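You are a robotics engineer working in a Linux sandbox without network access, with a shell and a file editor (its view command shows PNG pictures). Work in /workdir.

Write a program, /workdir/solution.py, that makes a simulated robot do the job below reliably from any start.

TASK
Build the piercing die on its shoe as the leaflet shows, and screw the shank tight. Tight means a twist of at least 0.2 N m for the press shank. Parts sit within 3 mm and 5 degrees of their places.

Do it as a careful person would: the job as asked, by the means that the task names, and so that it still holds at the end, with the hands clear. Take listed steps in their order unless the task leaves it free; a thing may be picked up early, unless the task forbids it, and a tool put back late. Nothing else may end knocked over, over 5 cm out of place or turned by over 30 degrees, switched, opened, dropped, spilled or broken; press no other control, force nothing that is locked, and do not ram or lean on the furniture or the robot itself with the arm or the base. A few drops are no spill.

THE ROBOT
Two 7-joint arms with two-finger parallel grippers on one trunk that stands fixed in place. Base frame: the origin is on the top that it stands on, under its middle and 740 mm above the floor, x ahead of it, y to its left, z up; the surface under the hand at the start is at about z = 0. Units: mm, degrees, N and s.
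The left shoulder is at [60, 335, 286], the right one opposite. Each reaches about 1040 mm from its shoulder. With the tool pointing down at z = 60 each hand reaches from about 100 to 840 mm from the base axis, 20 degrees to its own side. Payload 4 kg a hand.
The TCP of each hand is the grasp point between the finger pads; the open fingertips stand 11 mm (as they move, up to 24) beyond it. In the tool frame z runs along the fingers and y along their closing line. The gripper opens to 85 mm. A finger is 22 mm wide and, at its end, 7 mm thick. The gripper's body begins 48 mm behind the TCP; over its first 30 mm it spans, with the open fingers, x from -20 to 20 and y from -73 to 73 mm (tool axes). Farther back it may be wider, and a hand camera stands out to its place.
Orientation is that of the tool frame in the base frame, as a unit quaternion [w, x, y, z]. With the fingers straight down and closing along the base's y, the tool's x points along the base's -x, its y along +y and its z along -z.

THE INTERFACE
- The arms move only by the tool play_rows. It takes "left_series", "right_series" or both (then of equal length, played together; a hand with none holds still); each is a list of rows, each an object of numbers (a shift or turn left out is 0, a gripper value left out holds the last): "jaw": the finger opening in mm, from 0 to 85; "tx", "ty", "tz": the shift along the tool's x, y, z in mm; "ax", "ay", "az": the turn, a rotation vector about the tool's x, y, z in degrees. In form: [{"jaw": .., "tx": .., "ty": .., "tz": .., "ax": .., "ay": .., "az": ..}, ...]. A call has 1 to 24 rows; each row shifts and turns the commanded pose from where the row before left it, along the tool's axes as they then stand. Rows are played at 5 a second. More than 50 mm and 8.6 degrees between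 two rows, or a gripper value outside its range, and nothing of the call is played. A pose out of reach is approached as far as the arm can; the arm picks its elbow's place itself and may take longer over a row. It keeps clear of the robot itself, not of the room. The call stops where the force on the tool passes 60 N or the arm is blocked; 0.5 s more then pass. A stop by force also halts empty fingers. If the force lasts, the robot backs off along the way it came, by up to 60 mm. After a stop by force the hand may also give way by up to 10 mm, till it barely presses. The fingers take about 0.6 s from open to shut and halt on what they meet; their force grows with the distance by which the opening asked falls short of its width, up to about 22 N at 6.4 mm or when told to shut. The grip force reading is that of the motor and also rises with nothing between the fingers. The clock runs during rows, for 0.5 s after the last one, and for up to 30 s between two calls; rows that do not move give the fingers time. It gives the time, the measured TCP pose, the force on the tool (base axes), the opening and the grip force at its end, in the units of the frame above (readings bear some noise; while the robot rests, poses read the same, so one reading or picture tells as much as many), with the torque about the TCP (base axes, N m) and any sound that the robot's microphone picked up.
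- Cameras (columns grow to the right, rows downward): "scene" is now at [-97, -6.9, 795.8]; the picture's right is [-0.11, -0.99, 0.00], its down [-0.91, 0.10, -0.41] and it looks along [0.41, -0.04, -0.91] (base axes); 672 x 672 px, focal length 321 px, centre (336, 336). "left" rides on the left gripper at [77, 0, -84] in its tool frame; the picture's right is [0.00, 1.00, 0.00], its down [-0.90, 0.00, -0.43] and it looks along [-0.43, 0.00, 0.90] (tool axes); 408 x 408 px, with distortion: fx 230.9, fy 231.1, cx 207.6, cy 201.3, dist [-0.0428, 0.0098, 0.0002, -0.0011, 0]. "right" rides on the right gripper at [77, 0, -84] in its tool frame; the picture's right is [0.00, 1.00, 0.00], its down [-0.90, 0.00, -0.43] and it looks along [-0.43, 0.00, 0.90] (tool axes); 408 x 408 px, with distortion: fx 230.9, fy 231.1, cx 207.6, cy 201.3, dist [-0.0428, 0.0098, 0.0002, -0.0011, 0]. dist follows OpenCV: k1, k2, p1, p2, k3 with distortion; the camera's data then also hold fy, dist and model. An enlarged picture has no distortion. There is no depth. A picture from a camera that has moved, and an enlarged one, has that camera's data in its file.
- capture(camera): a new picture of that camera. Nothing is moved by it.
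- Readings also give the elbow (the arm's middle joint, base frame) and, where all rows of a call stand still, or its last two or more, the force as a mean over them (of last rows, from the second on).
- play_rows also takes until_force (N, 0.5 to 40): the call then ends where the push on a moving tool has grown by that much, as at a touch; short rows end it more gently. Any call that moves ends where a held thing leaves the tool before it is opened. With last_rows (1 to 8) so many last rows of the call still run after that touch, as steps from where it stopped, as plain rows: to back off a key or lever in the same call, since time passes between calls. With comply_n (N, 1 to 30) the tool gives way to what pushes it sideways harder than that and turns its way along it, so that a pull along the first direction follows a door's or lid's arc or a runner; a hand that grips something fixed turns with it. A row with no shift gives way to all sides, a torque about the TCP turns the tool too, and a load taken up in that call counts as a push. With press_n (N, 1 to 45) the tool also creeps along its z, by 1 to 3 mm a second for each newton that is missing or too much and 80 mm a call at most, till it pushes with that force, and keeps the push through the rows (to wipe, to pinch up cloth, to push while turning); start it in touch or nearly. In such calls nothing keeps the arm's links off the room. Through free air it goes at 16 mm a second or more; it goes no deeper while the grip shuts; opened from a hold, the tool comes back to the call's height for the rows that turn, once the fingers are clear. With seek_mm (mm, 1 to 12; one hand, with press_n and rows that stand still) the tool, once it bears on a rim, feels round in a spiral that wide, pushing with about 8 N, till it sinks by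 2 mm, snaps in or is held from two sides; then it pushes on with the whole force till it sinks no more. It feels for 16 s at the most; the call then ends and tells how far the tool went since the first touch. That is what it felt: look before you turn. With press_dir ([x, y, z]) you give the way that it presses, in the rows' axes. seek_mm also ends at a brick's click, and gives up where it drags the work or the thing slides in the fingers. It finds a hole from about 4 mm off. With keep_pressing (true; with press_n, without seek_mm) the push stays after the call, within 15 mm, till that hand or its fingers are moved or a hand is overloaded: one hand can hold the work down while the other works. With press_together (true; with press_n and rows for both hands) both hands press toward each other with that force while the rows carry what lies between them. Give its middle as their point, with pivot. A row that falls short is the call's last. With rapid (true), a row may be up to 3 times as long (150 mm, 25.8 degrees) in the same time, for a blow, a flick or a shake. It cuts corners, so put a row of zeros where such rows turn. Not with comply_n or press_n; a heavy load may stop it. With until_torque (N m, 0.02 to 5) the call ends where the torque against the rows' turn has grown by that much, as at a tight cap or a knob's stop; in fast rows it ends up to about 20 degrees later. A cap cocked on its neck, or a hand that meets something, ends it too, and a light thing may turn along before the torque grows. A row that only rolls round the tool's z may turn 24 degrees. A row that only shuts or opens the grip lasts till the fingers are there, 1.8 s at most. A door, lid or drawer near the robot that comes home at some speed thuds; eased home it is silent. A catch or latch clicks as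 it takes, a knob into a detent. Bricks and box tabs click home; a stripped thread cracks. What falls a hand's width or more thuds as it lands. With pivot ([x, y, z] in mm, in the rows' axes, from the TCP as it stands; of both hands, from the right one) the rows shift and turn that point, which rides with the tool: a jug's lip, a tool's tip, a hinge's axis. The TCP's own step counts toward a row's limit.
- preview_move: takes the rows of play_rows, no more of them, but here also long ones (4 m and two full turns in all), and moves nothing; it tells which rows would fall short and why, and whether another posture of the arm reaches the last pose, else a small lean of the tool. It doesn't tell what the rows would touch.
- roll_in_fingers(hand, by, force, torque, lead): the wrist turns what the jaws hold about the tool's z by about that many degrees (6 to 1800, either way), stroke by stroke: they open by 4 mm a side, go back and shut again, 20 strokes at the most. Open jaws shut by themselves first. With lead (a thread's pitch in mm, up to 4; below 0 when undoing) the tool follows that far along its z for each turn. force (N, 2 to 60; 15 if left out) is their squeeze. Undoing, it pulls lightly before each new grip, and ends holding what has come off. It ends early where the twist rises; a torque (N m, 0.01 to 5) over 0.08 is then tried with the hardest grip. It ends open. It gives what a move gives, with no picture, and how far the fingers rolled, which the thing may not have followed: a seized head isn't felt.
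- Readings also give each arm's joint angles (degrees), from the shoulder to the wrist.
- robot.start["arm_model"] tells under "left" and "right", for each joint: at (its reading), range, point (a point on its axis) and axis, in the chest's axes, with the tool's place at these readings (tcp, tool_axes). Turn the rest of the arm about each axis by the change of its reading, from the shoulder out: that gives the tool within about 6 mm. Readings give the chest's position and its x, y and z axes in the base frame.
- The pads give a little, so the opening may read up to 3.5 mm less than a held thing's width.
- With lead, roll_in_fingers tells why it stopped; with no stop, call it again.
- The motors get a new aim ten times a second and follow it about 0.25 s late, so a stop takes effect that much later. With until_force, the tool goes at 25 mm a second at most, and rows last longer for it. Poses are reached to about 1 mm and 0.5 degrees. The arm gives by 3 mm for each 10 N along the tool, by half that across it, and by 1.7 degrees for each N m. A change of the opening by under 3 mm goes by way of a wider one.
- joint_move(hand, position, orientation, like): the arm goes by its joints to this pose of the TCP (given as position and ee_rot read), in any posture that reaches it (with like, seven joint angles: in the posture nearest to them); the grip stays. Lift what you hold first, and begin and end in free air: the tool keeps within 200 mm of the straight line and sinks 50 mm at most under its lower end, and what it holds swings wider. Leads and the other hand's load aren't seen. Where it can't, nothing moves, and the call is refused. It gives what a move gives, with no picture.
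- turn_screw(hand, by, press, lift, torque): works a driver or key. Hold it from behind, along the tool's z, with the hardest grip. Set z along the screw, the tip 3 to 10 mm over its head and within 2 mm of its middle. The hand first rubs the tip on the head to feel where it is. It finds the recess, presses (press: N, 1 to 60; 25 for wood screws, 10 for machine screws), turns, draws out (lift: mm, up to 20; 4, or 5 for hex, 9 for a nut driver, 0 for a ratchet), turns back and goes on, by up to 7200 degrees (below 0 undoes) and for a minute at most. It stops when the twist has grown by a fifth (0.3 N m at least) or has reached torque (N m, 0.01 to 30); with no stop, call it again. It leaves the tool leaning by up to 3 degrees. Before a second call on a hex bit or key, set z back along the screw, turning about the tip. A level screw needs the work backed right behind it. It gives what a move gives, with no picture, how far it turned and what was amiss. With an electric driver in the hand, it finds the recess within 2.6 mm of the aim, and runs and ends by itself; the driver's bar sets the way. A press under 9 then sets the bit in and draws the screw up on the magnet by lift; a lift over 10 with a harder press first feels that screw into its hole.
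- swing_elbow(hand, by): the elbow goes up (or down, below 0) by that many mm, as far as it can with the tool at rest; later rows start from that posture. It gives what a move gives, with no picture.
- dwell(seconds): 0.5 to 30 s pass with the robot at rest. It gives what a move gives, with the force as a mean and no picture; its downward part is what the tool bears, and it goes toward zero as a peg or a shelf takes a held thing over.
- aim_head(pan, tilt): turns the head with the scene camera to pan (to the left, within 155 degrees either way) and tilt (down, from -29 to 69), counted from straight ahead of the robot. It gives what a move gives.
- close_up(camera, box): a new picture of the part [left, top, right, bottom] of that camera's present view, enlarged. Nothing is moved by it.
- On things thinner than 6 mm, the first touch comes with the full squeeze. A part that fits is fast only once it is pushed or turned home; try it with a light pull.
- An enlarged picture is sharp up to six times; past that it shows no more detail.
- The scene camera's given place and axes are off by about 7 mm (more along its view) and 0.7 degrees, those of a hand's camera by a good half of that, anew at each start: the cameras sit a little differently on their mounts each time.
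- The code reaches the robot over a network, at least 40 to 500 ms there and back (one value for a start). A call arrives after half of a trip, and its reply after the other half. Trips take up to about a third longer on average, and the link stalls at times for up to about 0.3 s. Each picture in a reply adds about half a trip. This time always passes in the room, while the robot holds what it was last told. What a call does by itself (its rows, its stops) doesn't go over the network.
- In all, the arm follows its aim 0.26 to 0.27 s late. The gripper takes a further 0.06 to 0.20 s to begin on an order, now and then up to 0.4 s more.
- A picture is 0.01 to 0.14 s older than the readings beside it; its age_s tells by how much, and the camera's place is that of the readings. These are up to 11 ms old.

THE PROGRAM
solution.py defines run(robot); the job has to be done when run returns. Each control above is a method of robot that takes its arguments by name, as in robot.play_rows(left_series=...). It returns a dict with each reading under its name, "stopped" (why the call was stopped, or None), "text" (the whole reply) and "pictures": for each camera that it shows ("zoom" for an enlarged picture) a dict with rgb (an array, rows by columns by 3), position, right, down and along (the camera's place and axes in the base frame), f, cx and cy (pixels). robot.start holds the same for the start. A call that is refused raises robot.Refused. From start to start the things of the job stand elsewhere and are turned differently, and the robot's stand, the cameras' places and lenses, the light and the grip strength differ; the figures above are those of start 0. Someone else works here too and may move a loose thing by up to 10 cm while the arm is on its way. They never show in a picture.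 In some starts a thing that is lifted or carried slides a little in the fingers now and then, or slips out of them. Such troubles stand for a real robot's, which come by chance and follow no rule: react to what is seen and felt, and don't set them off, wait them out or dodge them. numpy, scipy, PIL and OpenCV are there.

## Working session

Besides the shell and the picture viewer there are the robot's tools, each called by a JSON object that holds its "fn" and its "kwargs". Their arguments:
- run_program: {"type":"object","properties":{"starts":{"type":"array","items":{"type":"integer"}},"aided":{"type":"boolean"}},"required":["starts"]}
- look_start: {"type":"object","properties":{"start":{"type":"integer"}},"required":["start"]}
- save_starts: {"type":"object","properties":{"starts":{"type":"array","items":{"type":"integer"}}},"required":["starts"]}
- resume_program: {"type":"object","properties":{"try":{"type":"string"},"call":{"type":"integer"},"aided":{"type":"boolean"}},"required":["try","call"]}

Start 0 reads:
clock: 0.0
left_position: [434.7, 150.0, 298.8]
left_ee_rot: [0.0, -0.001, 1.0, 0.0]
left_contact_force: [0.5, -1.1, 0.0]
left_ft_torque: [0.0, 0.01, 0.0]
left_opening: 85.1
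left_grasp_force: 0.0
left_joint angles: [-0.6, 19.2, -36.1, 88.9, 11.5, 75.7, 143.2]
left_elbow: [193.6, 338.0, 684.6]
right_position: [446.0, -310.7, 308.1]
right_ee_rot: [0.0, 0.0, 1.0, 0.0]
right_contact_force: [0.5, -0.2, -0.6]
right_ft_torque: [-0.05, -0.02, 0.01]
right_opening: 85.5
right_grasp_force: 0.1
right_joint angles: [-48.7, 37.5, -89.7, 92.0, 37.5, 88.1, 137.7]
right_elbow: [219.4, -525.3, 624.8]
chest position: [0.0, 0.1, 285.6]
chest axes: [[1.0, 0.0004, 0.0], [-0.0004, 1.0, 0.0], [0.0, 0.0, 1.0]]
head pan, tilt: [-6.2, 65.6]
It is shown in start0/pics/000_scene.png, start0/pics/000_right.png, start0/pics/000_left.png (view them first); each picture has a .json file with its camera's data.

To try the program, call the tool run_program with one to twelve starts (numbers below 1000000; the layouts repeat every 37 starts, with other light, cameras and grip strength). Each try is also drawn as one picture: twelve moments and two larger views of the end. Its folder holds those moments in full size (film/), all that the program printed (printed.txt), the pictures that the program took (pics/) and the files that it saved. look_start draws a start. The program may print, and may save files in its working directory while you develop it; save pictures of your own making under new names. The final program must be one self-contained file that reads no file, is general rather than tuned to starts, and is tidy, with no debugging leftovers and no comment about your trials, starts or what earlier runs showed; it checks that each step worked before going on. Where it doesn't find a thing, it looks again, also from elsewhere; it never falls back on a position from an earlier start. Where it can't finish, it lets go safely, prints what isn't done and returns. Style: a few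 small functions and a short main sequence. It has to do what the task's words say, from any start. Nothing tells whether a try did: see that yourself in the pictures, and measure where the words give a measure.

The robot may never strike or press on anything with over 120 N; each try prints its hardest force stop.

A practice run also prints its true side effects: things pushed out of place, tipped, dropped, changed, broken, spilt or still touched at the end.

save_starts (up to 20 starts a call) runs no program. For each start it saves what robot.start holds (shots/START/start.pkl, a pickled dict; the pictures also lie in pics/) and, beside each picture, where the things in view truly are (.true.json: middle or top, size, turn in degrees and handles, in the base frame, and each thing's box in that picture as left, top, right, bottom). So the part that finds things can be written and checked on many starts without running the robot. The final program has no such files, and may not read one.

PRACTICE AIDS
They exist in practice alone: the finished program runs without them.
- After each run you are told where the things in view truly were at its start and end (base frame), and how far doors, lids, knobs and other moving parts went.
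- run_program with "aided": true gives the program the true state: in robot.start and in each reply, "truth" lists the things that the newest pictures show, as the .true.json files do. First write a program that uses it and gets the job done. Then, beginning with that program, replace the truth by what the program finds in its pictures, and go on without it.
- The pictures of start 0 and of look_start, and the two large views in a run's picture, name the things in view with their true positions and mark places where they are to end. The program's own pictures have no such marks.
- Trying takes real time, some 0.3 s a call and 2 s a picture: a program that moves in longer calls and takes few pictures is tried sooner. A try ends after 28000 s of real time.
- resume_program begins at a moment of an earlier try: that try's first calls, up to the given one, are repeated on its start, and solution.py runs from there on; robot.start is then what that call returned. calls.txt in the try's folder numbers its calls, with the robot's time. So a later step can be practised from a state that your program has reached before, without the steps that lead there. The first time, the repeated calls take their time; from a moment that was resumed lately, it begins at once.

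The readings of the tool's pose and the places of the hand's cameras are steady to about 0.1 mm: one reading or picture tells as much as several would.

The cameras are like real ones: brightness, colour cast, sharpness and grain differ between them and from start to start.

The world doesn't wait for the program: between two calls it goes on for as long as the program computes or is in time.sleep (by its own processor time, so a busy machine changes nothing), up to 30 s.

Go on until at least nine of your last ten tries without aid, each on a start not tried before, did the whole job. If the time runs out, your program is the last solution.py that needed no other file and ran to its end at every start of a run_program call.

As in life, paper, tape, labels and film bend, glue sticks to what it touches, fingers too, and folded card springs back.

```bash
cd /workdir; ls -laR . | head -50; cat start0/pics/*.json
```

```text
.:
total 16
drwxr-xr-x  4 agent agent 4096 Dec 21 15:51 .
drwxr-xr-x 22 root  root  4096 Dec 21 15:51 ..
drwxr-xr-x  2 agent agent 4096 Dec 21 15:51 pics
drwxr-xr-x  3 agent agent 4096 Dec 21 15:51 start0

./pics:
total 8
drwxr-xr-x 2 agent agent 4096 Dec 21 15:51 .
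drwxr-xr-x 4 agent agent 4096 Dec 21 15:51 ..

./start0:
total 12
drwxr-xr-x 3 agent agent 4096 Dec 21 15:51 .
drwxr-xr-x 4 agent agent 4096 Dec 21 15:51 ..
drwxr-xr-x 2 agent agent 4096 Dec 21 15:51 pics

./start0/pics:
total 976
drwxr-xr-x 2 agent agent   4096 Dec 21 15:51 .
drwxr-xr-x 3 agent agent   4096 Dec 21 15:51 ..
-rw-r--r-- 1 agent agent    271 Jan  1  1970 000_left.json
-rw-r--r-- 1 agent agent 204824 Jan  1  1970 000_left.png
-rw-r--r-- 1 agent agent    272 Jan  1  1970 000_right.json
-rw-r--r-- 1 agent agent 200610 Jan  1  1970 000_right.png
-rw-r--r-- 1 agent agent    194 Jan  1  1970 000_scene.json
-rw-r--r-- 1 agent agent 566450 Jan  1  1970 000_scene.png
{"position": [357.4, 150.3, 382.8], "right": [-0.0012, 1.0, 0.0004], "down": [0.9019, 0.0009, 0.4319], "along": [0.4319, 0.0009, -0.9019], "f": 230.9, "cx": 207.6, "cy": 201.3, "fy": 231.1, "dist": [-0.0428, 0.0098, 0.0002, -0.0011, 0], "model": "radial", "age_s": 0.092}{"position": [368.7, -310.8, 392.9], "right": [-0.0009, 1.0, 0.0009], "down": [0.9017, 0.0004, 0.4323], "along": [0.4323, 0.0012, -0.9017], "f": 230.9, "cx": 207.6, "cy": 201.3, "fy": 231.1, "dist": [-0.0428, 0.0098, 0.0002, -0.0011, 0], "model": "radial", "age_s": 0.085}{"position": [-97.0, -6.9, 795.8], "right": [-0.1076, -0.9942, 0.0], "down": [-0.9051, 0.098, -0.4137], "along": [0.4113, -0.0445, -0.9104], "f": 321.2, "cx": 336.0, "cy": 336.0, "age_s": 0.085}
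```

View /workdir/start0/pics/000_scene.png

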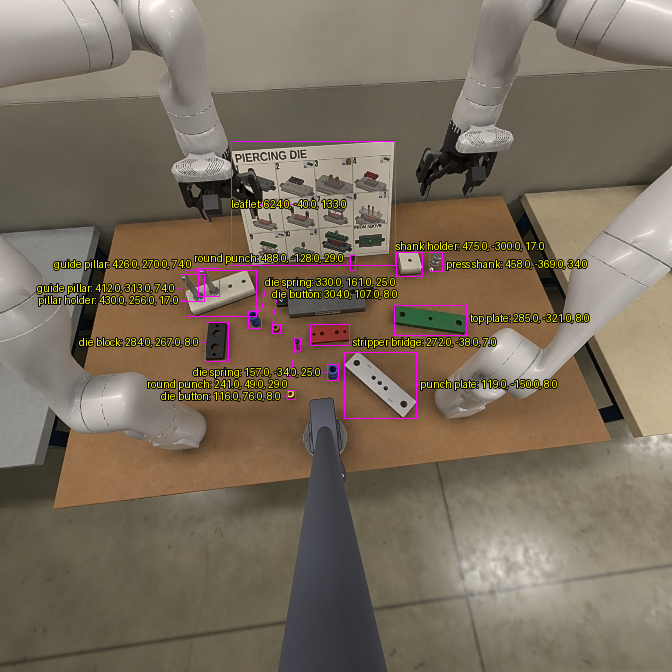

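View /workdir/start0/pics/000_right.png

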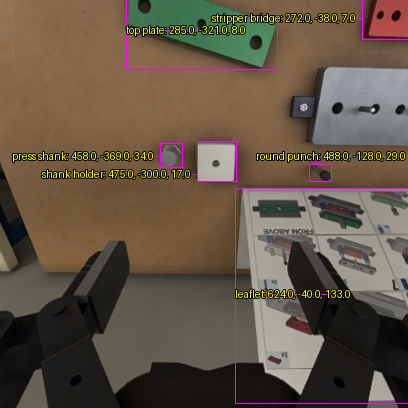

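View /workdir/start0/pics/000_left.png

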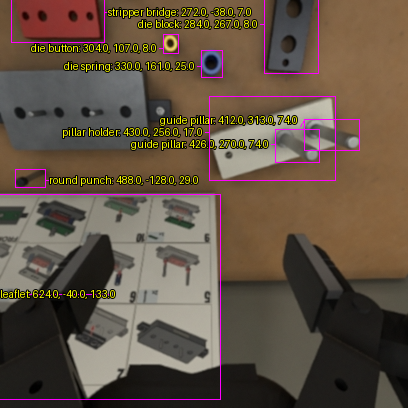

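```bash
cd /workdir; cat > solution.py <<'EOF'
import numpy as np
from PIL import Image
def run(robot):
    print({k:v for k,v in robot.start.items() if k not in ('pictures',)})
    def z(name, box, cam='scene'):
        r = robot.close_up(camera=cam, box=box)
        p = r['pictures']['zoom']
        print(name, {k:v for k,v in p.items() if k!='rgb'}, p['rgb'].shape, r['text'])
        Image.fromarray(p['rgb']).save(name+'.png')
    z('leaf', [228,135,400,275])
    z('leaf_a', [230,140,320,210])
    z('leaf_b', [310,140,400,210])
    z('leaf_c', [230,195,320,270])
    z('leaf_d', [310,195,400,270])
    z('shoe', [270,260,382,372])
    z('table', [160,200,480,440])
EOF
nproc; free -g; python3 -c "import cv2, scipy, numpy; print(cv2.__version__, scipy.__version__, numpy.__version__)"; pip list 2>/dev/null
```

```text
2
               total        used        free      shared  buff/cache   available
Mem:               3           0           3           0           0           3
Swap:              0           0           0
4.12.0 1.16.1 2.3.5
```

{"fn": "run_program", "kwargs": {"starts": [0], "aided": true}}

```text
start 0: the program ran to its end; ended at 4 s after 7 calls; force stops 0; side effects: none; picture: runs/001_start0/film.png
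truly, at the start (base frame, mm): guide pillar middle [412.0, 313.0, 74.0], turned -72.0 degrees; die button middle [304.0, 107.0, 8.0], turned -121.0 degrees; die spring middle [330.0, 161.0, 25.0], turned -26.0 degrees; round punch middle [488.0, -128.0, 29.0], turned 9.0 degrees; guide pillar middle [426.0, 270.0, 74.0], turned -72.0 degrees; die button middle [116.0, 76.0, 8.0], turned -37.0 degrees; die spring middle [157.0, -34.0, 25.0], turned -67.0 degrees; round punch middle [241.0, 49.0, 29.0], turned -157.0 degrees; die block middle [284.0, 267.0, 8.0], turned 177.0 degrees; stripper bridge middle [272.0, -38.0, 7.0], turned -91.0 degrees; punch plate middle [119.0, -150.0, 8.0], turned -140.0 degrees; top plate middle [285.0, -321.0, 8.0], turned -106.0 degrees; press shank middle [458.0, -369.0, 34.0], turned -85.0 degrees; shank holder middle [475.0, -300.0, 17.0], turned -90.0 degrees; pillar holder middle [430.0, 256.0, 17.0], turned -72.0 degrees; leaflet middle [624.0, -40.0, 133.0], turned -90.0 degrees
truly, at the end (base frame, mm): guide pillar middle [412.0, 313.0, 74.0], turned -72.0 degrees; die button middle [304.0, 107.0, 8.0], turned -121.0 degrees; die spring middle [330.0, 161.0, 25.0], turned -26.0 degrees; round punch middle [488.0, -128.0, 29.0], turned 9.0 degrees; guide pillar middle [426.0, 270.0, 74.0], turned -72.0 degrees; die button middle [116.0, 76.0, 8.0], turned -37.0 degrees; die spring middle [157.0, -34.0, 25.0], turned -67.0 degrees; round punch middle [241.0, 49.0, 29.0], turned -157.0 degrees; die block middle [284.0, 267.0, 8.0], turned 177.0 degrees; stripper bridge middle [272.0, -38.0, 7.0], turned -91.0 degrees; punch plate middle [119.0, -150.0, 8.0], turned -140.0 degrees; top plate middle [285.0, -321.0, 8.0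], turned -106.0 degrees; press shank middle [458.0, -369.0, 34.0], turned -85.0 degrees; shank holder middle [475.0, -300.0, 17.0], turned -90.0 degrees; pillar holder middle [430.0, 256.0, 17.0], turned -72.0 degrees; leaflet middle [624.0, -40.0, 133.0], turned -90.0 degrees
], [445.8, -311.1, 331.8], [445.8, -310.9, 164.4]], 'axis': [[0.0, 0.0, 1.0], [0.7518, 0.6594, 0.0], [-0.4011, 0.4573, -0.7937], [-0.5193, 0.6003, 0.6083], [-0.7398, -0.6721, 0.0316], [-0.6724, 0.7402, -0.0001], [-0.0006, -0.0004, 1.0]], 'slides': [False, False, False, False, False, False, False], 'tcp': [445.8, -310.9, 22.3], 'tool_axes': [[-1.0, 0.0, -0.0006], [0.0, 1.0, 0.0004], [0.0006, 0.0004, -1.0]]}}}
leaf {'position': array([-97. ,  -6.9, 795.8]), 'right': array([-0.1081, -0.9941,  0.    ]), 'down': array([-0.9051,  0.0984, -0.4137]), 'along': array([ 0.4113, -0.0447, -0.9104]), 'f': 1255.0, 'cx': 422.0, 'cy': 847.8, 'age_s': 0.092} (672, 672, 3) 3.91 times; it has an f, cx and cy of its own
leaf_a {'position': array([-97. ,  -6.9, 795.8]), 'right': array([-0.108 , -0.9941,  0.    ]), 'down': array([-0.9051,  0.0983, -0.4137]), 'along': array([ 0.4113, -0.0447, -0.9104]), 'f': 2398.4, 'cx': 791.5, 'cy': 1538.1, 'age_s': 0.097} (672, 672, 3) 7.47 times; it has an f, cx and cy of its own
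leaf_b {'position': array([-97. ,  -6.9, 795.8]), 'right': array([-0.108 , -0.9941,  0.    ]), 'down': array([-0.9051,  0.0983, -0.4137]), 'along': array([ 0.4113, -0.0447, -0.9104]), 'f': 2398.4, 'cx': 194.1, 'cy': 1538.1, 'age_s': 0.105} (672, 672, 3) 7.47 times; it has an f, cx and cy of its own
leaf_c {'position': array([-97. ,  -6.9, 795.8]), 'right': array([-0.108 , -0.9941,  0.    ]), 'down': array([-0.9051,  0.0983, -0.4137]), 'along': array([ 0.4113, -0.0447, -0.9104]), 'f': 2398.4, 'cx': 791.5, 'cy': 1108.8, 'age_s': 0.09} (672, 672, 3) 7.47 times; it has an f, cx and cy of its own
leaf_d {'position': array([-97. ,  -6.9, 795.8]), 'right': array([-0.108 , -0.9941,  0.    ]), 'down': array([-0.9051,  0.0983, -0.4137]), 'along': array([ 0.4113, -0.0447, -0.9104]), 'f': 2398.4, 'cx': 194.1, 'cy': 1108.8, 'age_s': 0.085} (672, 672, 3) 7.47 times; it has an f, cx and cy of its own
shoe {'position': array([-97. ,  -6.9, 795.8]), 'right': array([-0.108 , -0.9941,  0.    ]), 'down': array([-0.9051,  0.0983, -0.4137]), 'along': array([ 0.4113, -0.0447, -0.9104]), 'f': 1927.3, 'cx': 396.0, 'cy': 456.0, 'age_s': 0.1} (672, 672, 3) 6.00 times; it has an f, cx and cy of its own
table {'position': array([-97. ,  -6.9, 795.8]), 'right': array([-0.108 , -0.9941,  0.    ]), 'down': array([-0.9051,  0.0983, -0.4137]), 'along': array([ 0.4113, -0.0447, -0.9104]), 'f': 674.6, 'cx': 369.6, 'cy': 369.6, 'age_s': 0.076} (672, 672, 3) 2.10 times; it has an f, cx and cy of its own
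```

{"fn": "save_starts", "kwargs": {"starts": [0,1,2,3,4,5,6,7,8,9,10,11,12,13,14,15,16,17,18,19]}}

```text
shots/0: start.pkl, pics/000_scene.true.json, pics/000_right.true.json, pics/000_left.true.json
shots/1: start.pkl, pics/000_scene.true.json, pics/000_right.true.json, pics/000_left.true.json
shots/2: start.pkl, pics/000_scene.true.json, pics/000_right.true.json, pics/000_left.true.json
shots/3: start.pkl, pics/000_scene.true.json, pics/000_right.true.json, pics/000_left.true.json
shots/4: start.pkl, pics/000_scene.true.json, pics/000_right.true.json, pics/000_left.true.json
shots/5: start.pkl, pics/000_scene.true.json, pics/000_right.true.json, pics/000_left.true.json
shots/6: start.pkl, pics/000_scene.true.json, pics/000_right.true.json, pics/000_left.true.json
shots/7: start.pkl, pics/000_scene.true.json, pics/000_right.true.json, pics/000_left.true.json
shots/8: start.pkl, pics/000_scene.true.json, pics/000_right.true.json, pics/000_left.true.json
shots/9: start.pkl, pics/000_scene.true.json, pics/000_right.true.json, pics/000_left.true.json
shots/10: start.pkl, pics/000_scene.true.json, pics/000_right.true.json, pics/000_left.true.json
shots/11: start.pkl, pics/000_scene.true.json, pics/000_right.true.json, pics/000_left.true.json
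shots/12: start.pkl, pics/000_scene.true.json, pics/000_right.true.json, pics/000_left.true.json
shots/13: start.pkl, pics/000_scene.true.json, pics/000_right.true.json, pics/000_left.true.json
shots/14: start.pkl, pics/000_scene.true.json, pics/000_right.true.json, pics/000_left.true.json
shots/15: start.pkl, pics/000_scene.true.json, pics/000_right.true.json, pics/000_left.true.json
shots/16: start.pkl, pics/000_scene.true.json, pics/000_right.true.json, pics/000_left.true.json
shots/17: start.pkl, pics/000_scene.true.json, pics/000_right.true.json, pics/000_left.true.json
shots/18: start.pkl, pics/000_scene.true.json, pics/000_right.true.json, pics/000_left.true.json
shots/19: start.pkl, pics/000_scene.true.json, pics/000_right.true.json, pics/000_left.true.json
```

```bash
cd /workdir; find runs | head -50; cat runs/001_start0/printed.txt | head -c 9000; echo; cat shots/0/pics/000_scene.true.json
```

```text
runs
runs/001_start0
runs/001_start0/table.png
runs/001_start0/leaf_a.png
runs/001_start0/film
runs/001_start0/film/01_0s.png
runs/001_start0/film/07_4s.png
runs/001_start0/film/03_0s.png
runs/001_start0/film/11_4s.png
runs/001_start0/film/09_4s.png
runs/001_start0/film/02_0s.png
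runs/001_start0/film/08_4s.png
runs/001_start0/film/00_0s.png
runs/001_start0/film/10_4s.png
runs/001_start0/film/04_0s.png
runs/001_start0/film/05_0s.png
runs/001_start0/film/06_4s.png
runs/001_start0/calls.txt
runs/001_start0/leaf.png
runs/001_start0/solution.py
runs/001_start0/leaf_b.png
runs/001_start0/leaf_d.png
runs/001_start0/printed.txt
runs/001_start0/leaf_c.png
runs/001_start0/shoe.png
runs/001_start0/pics
runs/001_start0/pics/007_zoom.json
runs/001_start0/pics/004_zoom.png
runs/001_start0/pics/000_scene.png
runs/001_start0/pics/003_zoom.json
runs/001_start0/pics/005_zoom.png
runs/001_start0/pics/000_left.json
runs/001_start0/pics/000_left.png
runs/001_start0/pics/002_zoom.json
runs/001_start0/pics/000_scene.json
runs/001_start0/pics/007_zoom.png
runs/001_start0/pics/000_right.png
runs/001_start0/pics/001_zoom.png
runs/001_start0/pics/001_zoom.json
runs/001_start0/pics/006_zoom.json
runs/001_start0/pics/006_zoom.png
runs/001_start0/pics/004_zoom.json
runs/001_start0/pics/003_zoom.png
runs/001_start0/pics/002_zoom.png
runs/001_start0/pics/005_zoom.json
runs/001_start0/pics/000_right.json
runs/001_start0/film.png
{'stopped': None, 'text': 'clock: 0.0\nleft_position: [434.7, 150.0, 298.8]\nleft_ee_rot: [0.0, -0.001, 1.0, 0.0]\nleft_contact_force: [0.5, -1.1, 0.0]\nleft_ft_torque: [0.0, 0.01, 0.0]\nleft_opening: 85.1\nleft_grasp_force: 0.0\nleft_joint angles: [-0.6, 19.2, -36.1, 88.9, 11.5, 75.7, 143.2]\nleft_elbow: [193.6, 338.0, 684.6]\nright_position: [446.0, -310.7, 308.1]\nright_ee_rot: [0.0, 0.0, 1.0, 0.0]\nright_contact_force: [0.5, -0.2, -0.6]\nright_ft_torque: [-0.05, -0.02, 0.01]\nright_opening: 85.5\nright_grasp_force: 0.1\nright_joint angles: [-48.7, 37.5, -89.7, 92.0, 37.5, 88.1, 137.7]\nright_elbow: [219.4, -525.3, 624.8]\nchest position: [0.0, 0.1, 285.6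]\nchest axes: [[1.0, 0.0004, 0.0], [-0.0004, 1.0, 0.0], [0.0, 0.0, 1.0]]\nhead pan, tilt: [-6.2, 65.6]', 'clock': 0.0, 'left_position': [434.7, 150.0, 298.8], 'left_ee_rot': [0.0, -0.001, 1.0, 0.0], 'left_contact_force': [0.5, -1.1, 0.0], 'left_ft_torque': [0.0, 0.01, 0.0], 'left_opening': 85.1, 'left_grasp_force': 0.0, 'left_joint angles': [-0.6, 19.2, -36.1, 88.9, 11.5, 75.7, 143.2], 'left_elbow': [193.6, 338.0, 684.6], 'right_position': [446.0, -310.7, 308.1], 'right_ee_rot': [0.0, 0.0, 1.0, 0.0], 'right_contact_force': [0.5, -0.2, -0.6], 'right_ft_torque': [-0.05, -0.02, 0.01], 'right_opening': 85.5, 'right_grasp_force': 0.1, 'right_joint angles': [-48.7, 37.5, -89.7, 92.0, 37.5, 88.1, 137.7], 'right_elbow': [219.4, -525.3, 624.8], 'chest position': [0.0, 0.1, 285.6], 'chest axes': [[1.0, 0.0004, 0.0], [-0.0004, 1.0, 0.0], [0.0, 0.0, 1.0]], 'head pan, tilt': [-6.2, 65.6], 'truth': [{'name': 'guide pillar', 'centre': [412.0, 313.0, 74.0], 'size': [27.0, 27.0, 122.0], 'yaw': -72.0, 'tilt': 0, 'foot_top_z': [13.0, 135.0]}, {'name': 'die button', 'centre': [304.0, 107.0, 8.0], 'size': [20.0, 20.0, 16.0], 'yaw': -121.0, 'tilt': 0, 'foot_top_z': [0.0, 16.0]}, {'name': 'die spring', 'centre': [330.0, 161.0, 25.0], 'size': [25.0, 25.0, 50.0], 'yaw': -26.0, 'tilt': 0, 'foot_top_z': [0.0, 50.0]}, {'name': 'round punch', 'centre': [488.0, -128.0, 29.0], 'size': [15.0, 15.0, 57.0], 'yaw': 9.0, 'tilt': 0, 'foot_top_z': [0.0, 57.0]}, {'name': 'guide pillar', 'centre': [426.0, 270.0, 74.0], 'size': [27.0, 27.0, 122.0], 'yaw': -72.0, 'tilt': 0, 'foot_top_z': [13.0, 135.0]}, {'name': 'die button', 'centre': [116.0, 76.0, 8.0], 'size': [20.0, 20.0, 16.0], 'yaw': -37.0, 'tilt': 0, 'foot_top_z': [0.0, 16.0]}, {'name': 'die spring', 'centre': [157.0, -34.0, 25.0], 'size': [25.0, 25.0, 50.0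], 'yaw': -67.0, 'tilt': 0, 'foot_top_z': [0.0, 50.0]}, {'name': 'round punch', 'centre': [241.0, 49.0, 29.0], 'size': [15.0, 15.0, 57.0], 'yaw': -157.0, 'tilt': 0, 'foot_top_z': [0.0, 57.0]}, {'name': 'die block', 'centre': [284.0, 267.0, 8.0], 'size': [104.0, 48.0, 16.0], 'yaw': 177.0, 'tilt': 0, 'foot_top_z': [0.0, 16.0]}, {'name': 'stripper bridge', 'centre': [272.0, -38.0, 7.0], 'size': [104.0, 48.0, 14.0], 'yaw': -91.0, 'tilt': 0, 'foot_top_z': [0.0, 14.0]}, {'name': 'punch plate', 'centre': [119.0, -150.0, 8.0], 'size': [196.0, 54.0, 16.0], 'yaw': -140.0, 'tilt': 0, 'foot_top_z': [0.0, 16.0]}, {'name': 'top plate', 'centre': [285.0, -321.0, 8.0], 'size': [196.0, 54.0, 16.0], 'yaw': -106.0, 'tilt': 0, 'foot_top_z': [0.0, 16.0]}, {'name': 'press shank', 'centre': [458.0, -369.0, 34.0], 'size': [31.0, 27.0, 68.0], 'yaw': -85.0, 'tilt': 0, 'foot_top_z': [0.0, 68.0]}, {'name': 'shank holder', 'centre': [475.0, -300.0, 17.0], 'size': [60.0, 60.0, 33.0], 'yaw': -90.0, 'tilt': 0, 'foot_top_z': [0.0, 33.0]}, {'name': 'pillar holder', 'centre': [430.0, 256.0, 17.0], 'size': [180.0, 70.0, 33.0], 'yaw': -72.0, 'tilt': 0, 'foot_top_z': [0.0, 33.0]}, {'name': 'leaflet', 'centre': [624.0, -40.0, 133.0], 'size': [420.0, 193.0, 265.0], 'yaw': -90.0, 'tilt': 0, 'foot_top_z': [0.0, 265.0]}], 'arm_model': {'left': {'at': [-0.59, 19.15, -36.08, 88.88, 11.51, 75.69, 143.15], 'range': [[-175.0, 175.0], [-126.0, 126.0], [-175.0, 175.0], [2.0, 145.0], [-175.0, 175.0], [-117.0, 117.0], [-175.0, 175.0]], 'point': [[60.0, 330.0, -128.3], [59.9, 335.4, 0.0], [128.9, 342.5, 198.8], [194.4, 338.0, 398.7], [352.6, 211.8, 348.6], [434.7, 150.1, 322.4], [434.7, 149.9, 155.0]], 'axis': [[0.0, 0.0, -1.0], [-0.0103, 0.9999, 0.0], [0.3281, 0.0034, 0.9447], [0.5479, 0.8139, -0.1932], [0.7758, -0.5808,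 -0.2467], [0.5993, 0.8005, 0.0001], [0.0004, -0.0001, -1.0]], 'slides': [False, False, False, False, False, False, False], 'tcp': [434.7, 149.9, 12.9], 'tool_axes': [[-1.0, -0.0005, -0.0004], [-0.0005, 1.0, -0.0001], [0.0004, -0.0001, -1.0]]}, 'right': {'at': [-48.74, 37.47, -89.69, 92.04, 37.49, 88.15, 137.74], 'range': [[-175.0, 175.0], [-126.0, 126.0], [-175.0, 175.0], [2.0, 145.0], [-175.0, 175.0], [-117.0, 117.0], [-175.0, 175.0]], 'point': [[60.0, -330.0, -128.3], [56.0, -333.5, 0.0], [135.6, -434.0, 167.0], [216.6, -526.3, 337.9], [367.5, -382.4, 335.2], [445.8, -311.1, 331.8], [445.8, -310.9, 164.4]], 'axis': [[0.0, 0.0, 1.0], [0.7518, 0.6594, 0.0], [-0.4011, 0.4573, -0.7937], [-0.5193, 0.6003, 0.6083], [-0.7398, -0.6721, 0.0316], [-0.6724, 0.7402, -0.0001], [-0.0006, -0.0004, 1.0]], 'slides': [False, False, False, False, False, False, False], 'tcp': [445.8, -310.9, 22.3], 'tool_axes': [[-1.0, 0.0, -0.0006], [0.0, 1.0, 0.0004], [0.0006, 0.0004, -1.0]]}}}
leaf {'position': array([-97. ,  -6.9, 795.8]), 'right': array([-0.1081, -0.9941,  0.    ]), 'down': array([-0.9051,  0.0984, -0.4137]), 'along': array([ 0.4113, -0.0447, -0.9104]), 'f': 1255.0, 'cx': 422.0, 'cy': 847.8, 'age_s': 0.092} (672, 672, 3) 3.91 times; it has an f, cx and cy of its own
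leaf_a {'position': array([-97. ,  -6.9, 795.8]), 'right': array([-0.108 , -0.9941,  0.    ]), 'down': array([-0.9051,  0.0983, -0.4137]), 'along': array([ 0.4113, -0.0447, -0.9104]), 'f': 2398.4, 'cx': 791.5, 'cy': 1538.1, 'age_s': 0.097} (672, 672, 3) 7.47 times; it has an f, cx and cy of its own
leaf_b {'position': array([-97. ,  -6.9, 795.8]), 'right': array([-0.108 , -0.9941,  0.    ]), 'down': array([-0.9051,  0.0983, -0.4137]), 'along': array([ 0.4113, -0.0447, -0.9104]), 'f': 2398.4, 'cx': 194.1, 'cy': 1538.1, 'age_s': 0.105} (672, 672, 3) 7.47 times; it has an f, cx and cy of its own
leaf_c {'position': array([-97. ,  -6.9, 795.8]), 'right': array([-0.108 , -0.9941,  0.    ]), 'down': array([-0.9051,  0.0983, -0.4137]), 'along': array([ 0.4113, -0.0447, -0.9104]), 'f': 2398.4, 'cx': 791.5, 'cy': 1108.8, 'age_s': 0.09} (672, 672, 3) 7.47 times; it has an f, cx and cy of its own
leaf_d {'position': array([-97. ,  -6.9, 795.8]), 'right': array([-0.108 , -0.9941,  0.    ]), 'down': array([-0.9051,  0.0983, -0.4137]), 'along': array([ 0.4113, -0.0447, -0.9104]), 'f': 2398.4, 'cx': 194.1, 'cy': 1108.8, 'age_s': 0.085} (672, 672, 3) 7.47 times; it has an f, cx and cy of its own
shoe {'position': array([-97. ,  -6.9, 795.8]), 'right': array([-0.108 , -0.9941,  0.    ]), 'down': array([-0.9051,  0.0983, -0.4137]), 'along': array([ 0.4113, -0.0447, -0.9104]), 'f': 1927.3, 'cx': 396.0, 'cy': 456.0, 'age_s': 0.1} (672, 672, 3) 6.00 times; it has an f, cx and cy of its own
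table {'position': array([-97. ,  -6.9, 795.8]), 'right': array([-0.108 , -0.9941,  0.    ]), 'down': array([-0.9051,  0.0983, -0.4137]), 'along': array([ 0.4113, -0.0447, -0.9104]), 'f': 674.6, 'cx': 369.6, 'cy': 369.6, 'age_s': 0.076} (672, 672, 3) 2.10 times; it has an f, cx and cy of its own

{"time_s": 0.0, "things": [{"name": "guide pillar", "centre": [412.0, 313.0, 74.0], "size": [27.0, 27.0, 122.0], "yaw": -72.0, "tilt": 0, "foot_top_z": [13.0, 135.0], "box": [181, 274, 204, 301]}, {"name": "die button", "centre": [304.0, 107.0, 8.0], "size": [20.0, 20.0, 16.0], "yaw": -121.0, "tilt": 0, "foot_top_z": [0.0, 16.0], "box": [272, 324, 280, 333]}, {"name": "die spring", "centre": [330.0, 161.0, 25.0], "size": [25.0, 25.0, 50.0], "yaw": -26.0, "tilt": 0, "foot_top_z": [0.0, 50.0], "box": [248, 311, 261, 328]}, {"name": "round punch", "centre": [488.0, -128.0, 29.0], "size": [15.0, 15.0, 57.0], "yaw": 9.0, "tilt": 0, "foot_top_z": [0.0, 57.0], "box": [350, 255, 355, 270]}, {"name": "guide pillar", "centre": [426.0, 270.0, 74.0], "size": [27.0, 27.0, 122.0], "yaw": -72.0, "tilt": 0, "foot_top_z": [13.0, 135.0], "box": [198, 268, 219, 296]}, {"name": "die button", "centre": [116.0, 76.0, 8.0], "size": [20.0, 20.0, 16.0], "yaw": -37.0, "tilt": 0, "foot_top_z": [0.0, 16.0], "box": [287, 390, 295, 399]}, {"name": "die spring", "centre": [157.0, -34.0, 25.0], "size": [25.0, 25.0, 50.0], "yaw": -67.0, "tilt": 0, "foot_top_z": [0.0, 50.0], "box": [327, 364, 338, 380]}, {"name": "round punch", "centre": [241.0, 49.0, 29.0], "size": [15.0, 15.0, 57.0], "yaw": -157.0, "tilt": 0, "foot_top_z": [0.0, 57.0], "box": [294, 338, 300, 350]}, {"name": "die block", "centre": [284.0, 267.0, 8.0], "size": [104.0, 48.0, 16.0], "yaw": 177.0, "tilt": 0, "foot_top_z": [0.0, 16.0], "box": [205,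 322, 228, 361]}, {"name": "stripper bridge", "centre": [272.0, -38.0, 7.0], "size": [104.0, 48.0, 14.0], "yaw": -91.0, "tilt": 0, "foot_top_z": [0.0, 14.0], "box": [310, 324, 349, 345]}, {"name": "punch plate", "centre": [119.0, -150.0, 8.0], "size": [196.0, 54.0, 16.0], "yaw": -140.0, "tilt": 0, "foot_top_z": [0.0, 16.0], "box": [344, 352, 416, 418]}, {"name": "top plate", "centre": [285.0, -321.0, 8.0], "size": [196.0, 54.0, 16.0], "yaw": -106.0, "tilt": 0, "foot_top_z": [0.0, 16.0], "box": [394, 305, 466, 335]}, {"name": "press shank", "centre": [458.0, -369.0, 34.0], "size": [31.0, 27.0, 68.0], "yaw": -85.0, "tilt": 0, "foot_top_z": [0.0, 68.0], "box": [429, 252, 442, 271]}, {"name": "shank holder", "centre": [475.0, -300.0, 17.0], "size": [60.0, 60.0, 33.0], "yaw": -90.0, "tilt": 0, "foot_top_z": [0.0, 33.0], "box": [396, 252, 422, 276]}, {"name": "pillar holder", "centre": [430.0, 256.0, 17.0], "size": [180.0, 70.0, 33.0], "yaw": -72.0, "tilt": 0, "foot_top_z": [0.0, 33.0], "box": [185, 270, 256, 316]}, {"name": "leaflet", "centre": [624.0, -40.0, 133.0], "size": [420.0, 193.0, 265.0], "yaw": -90.0, "tilt": 0, "foot_top_z": [0.0, 265.0], "box": [231, 141, 395, 265]}]}
```

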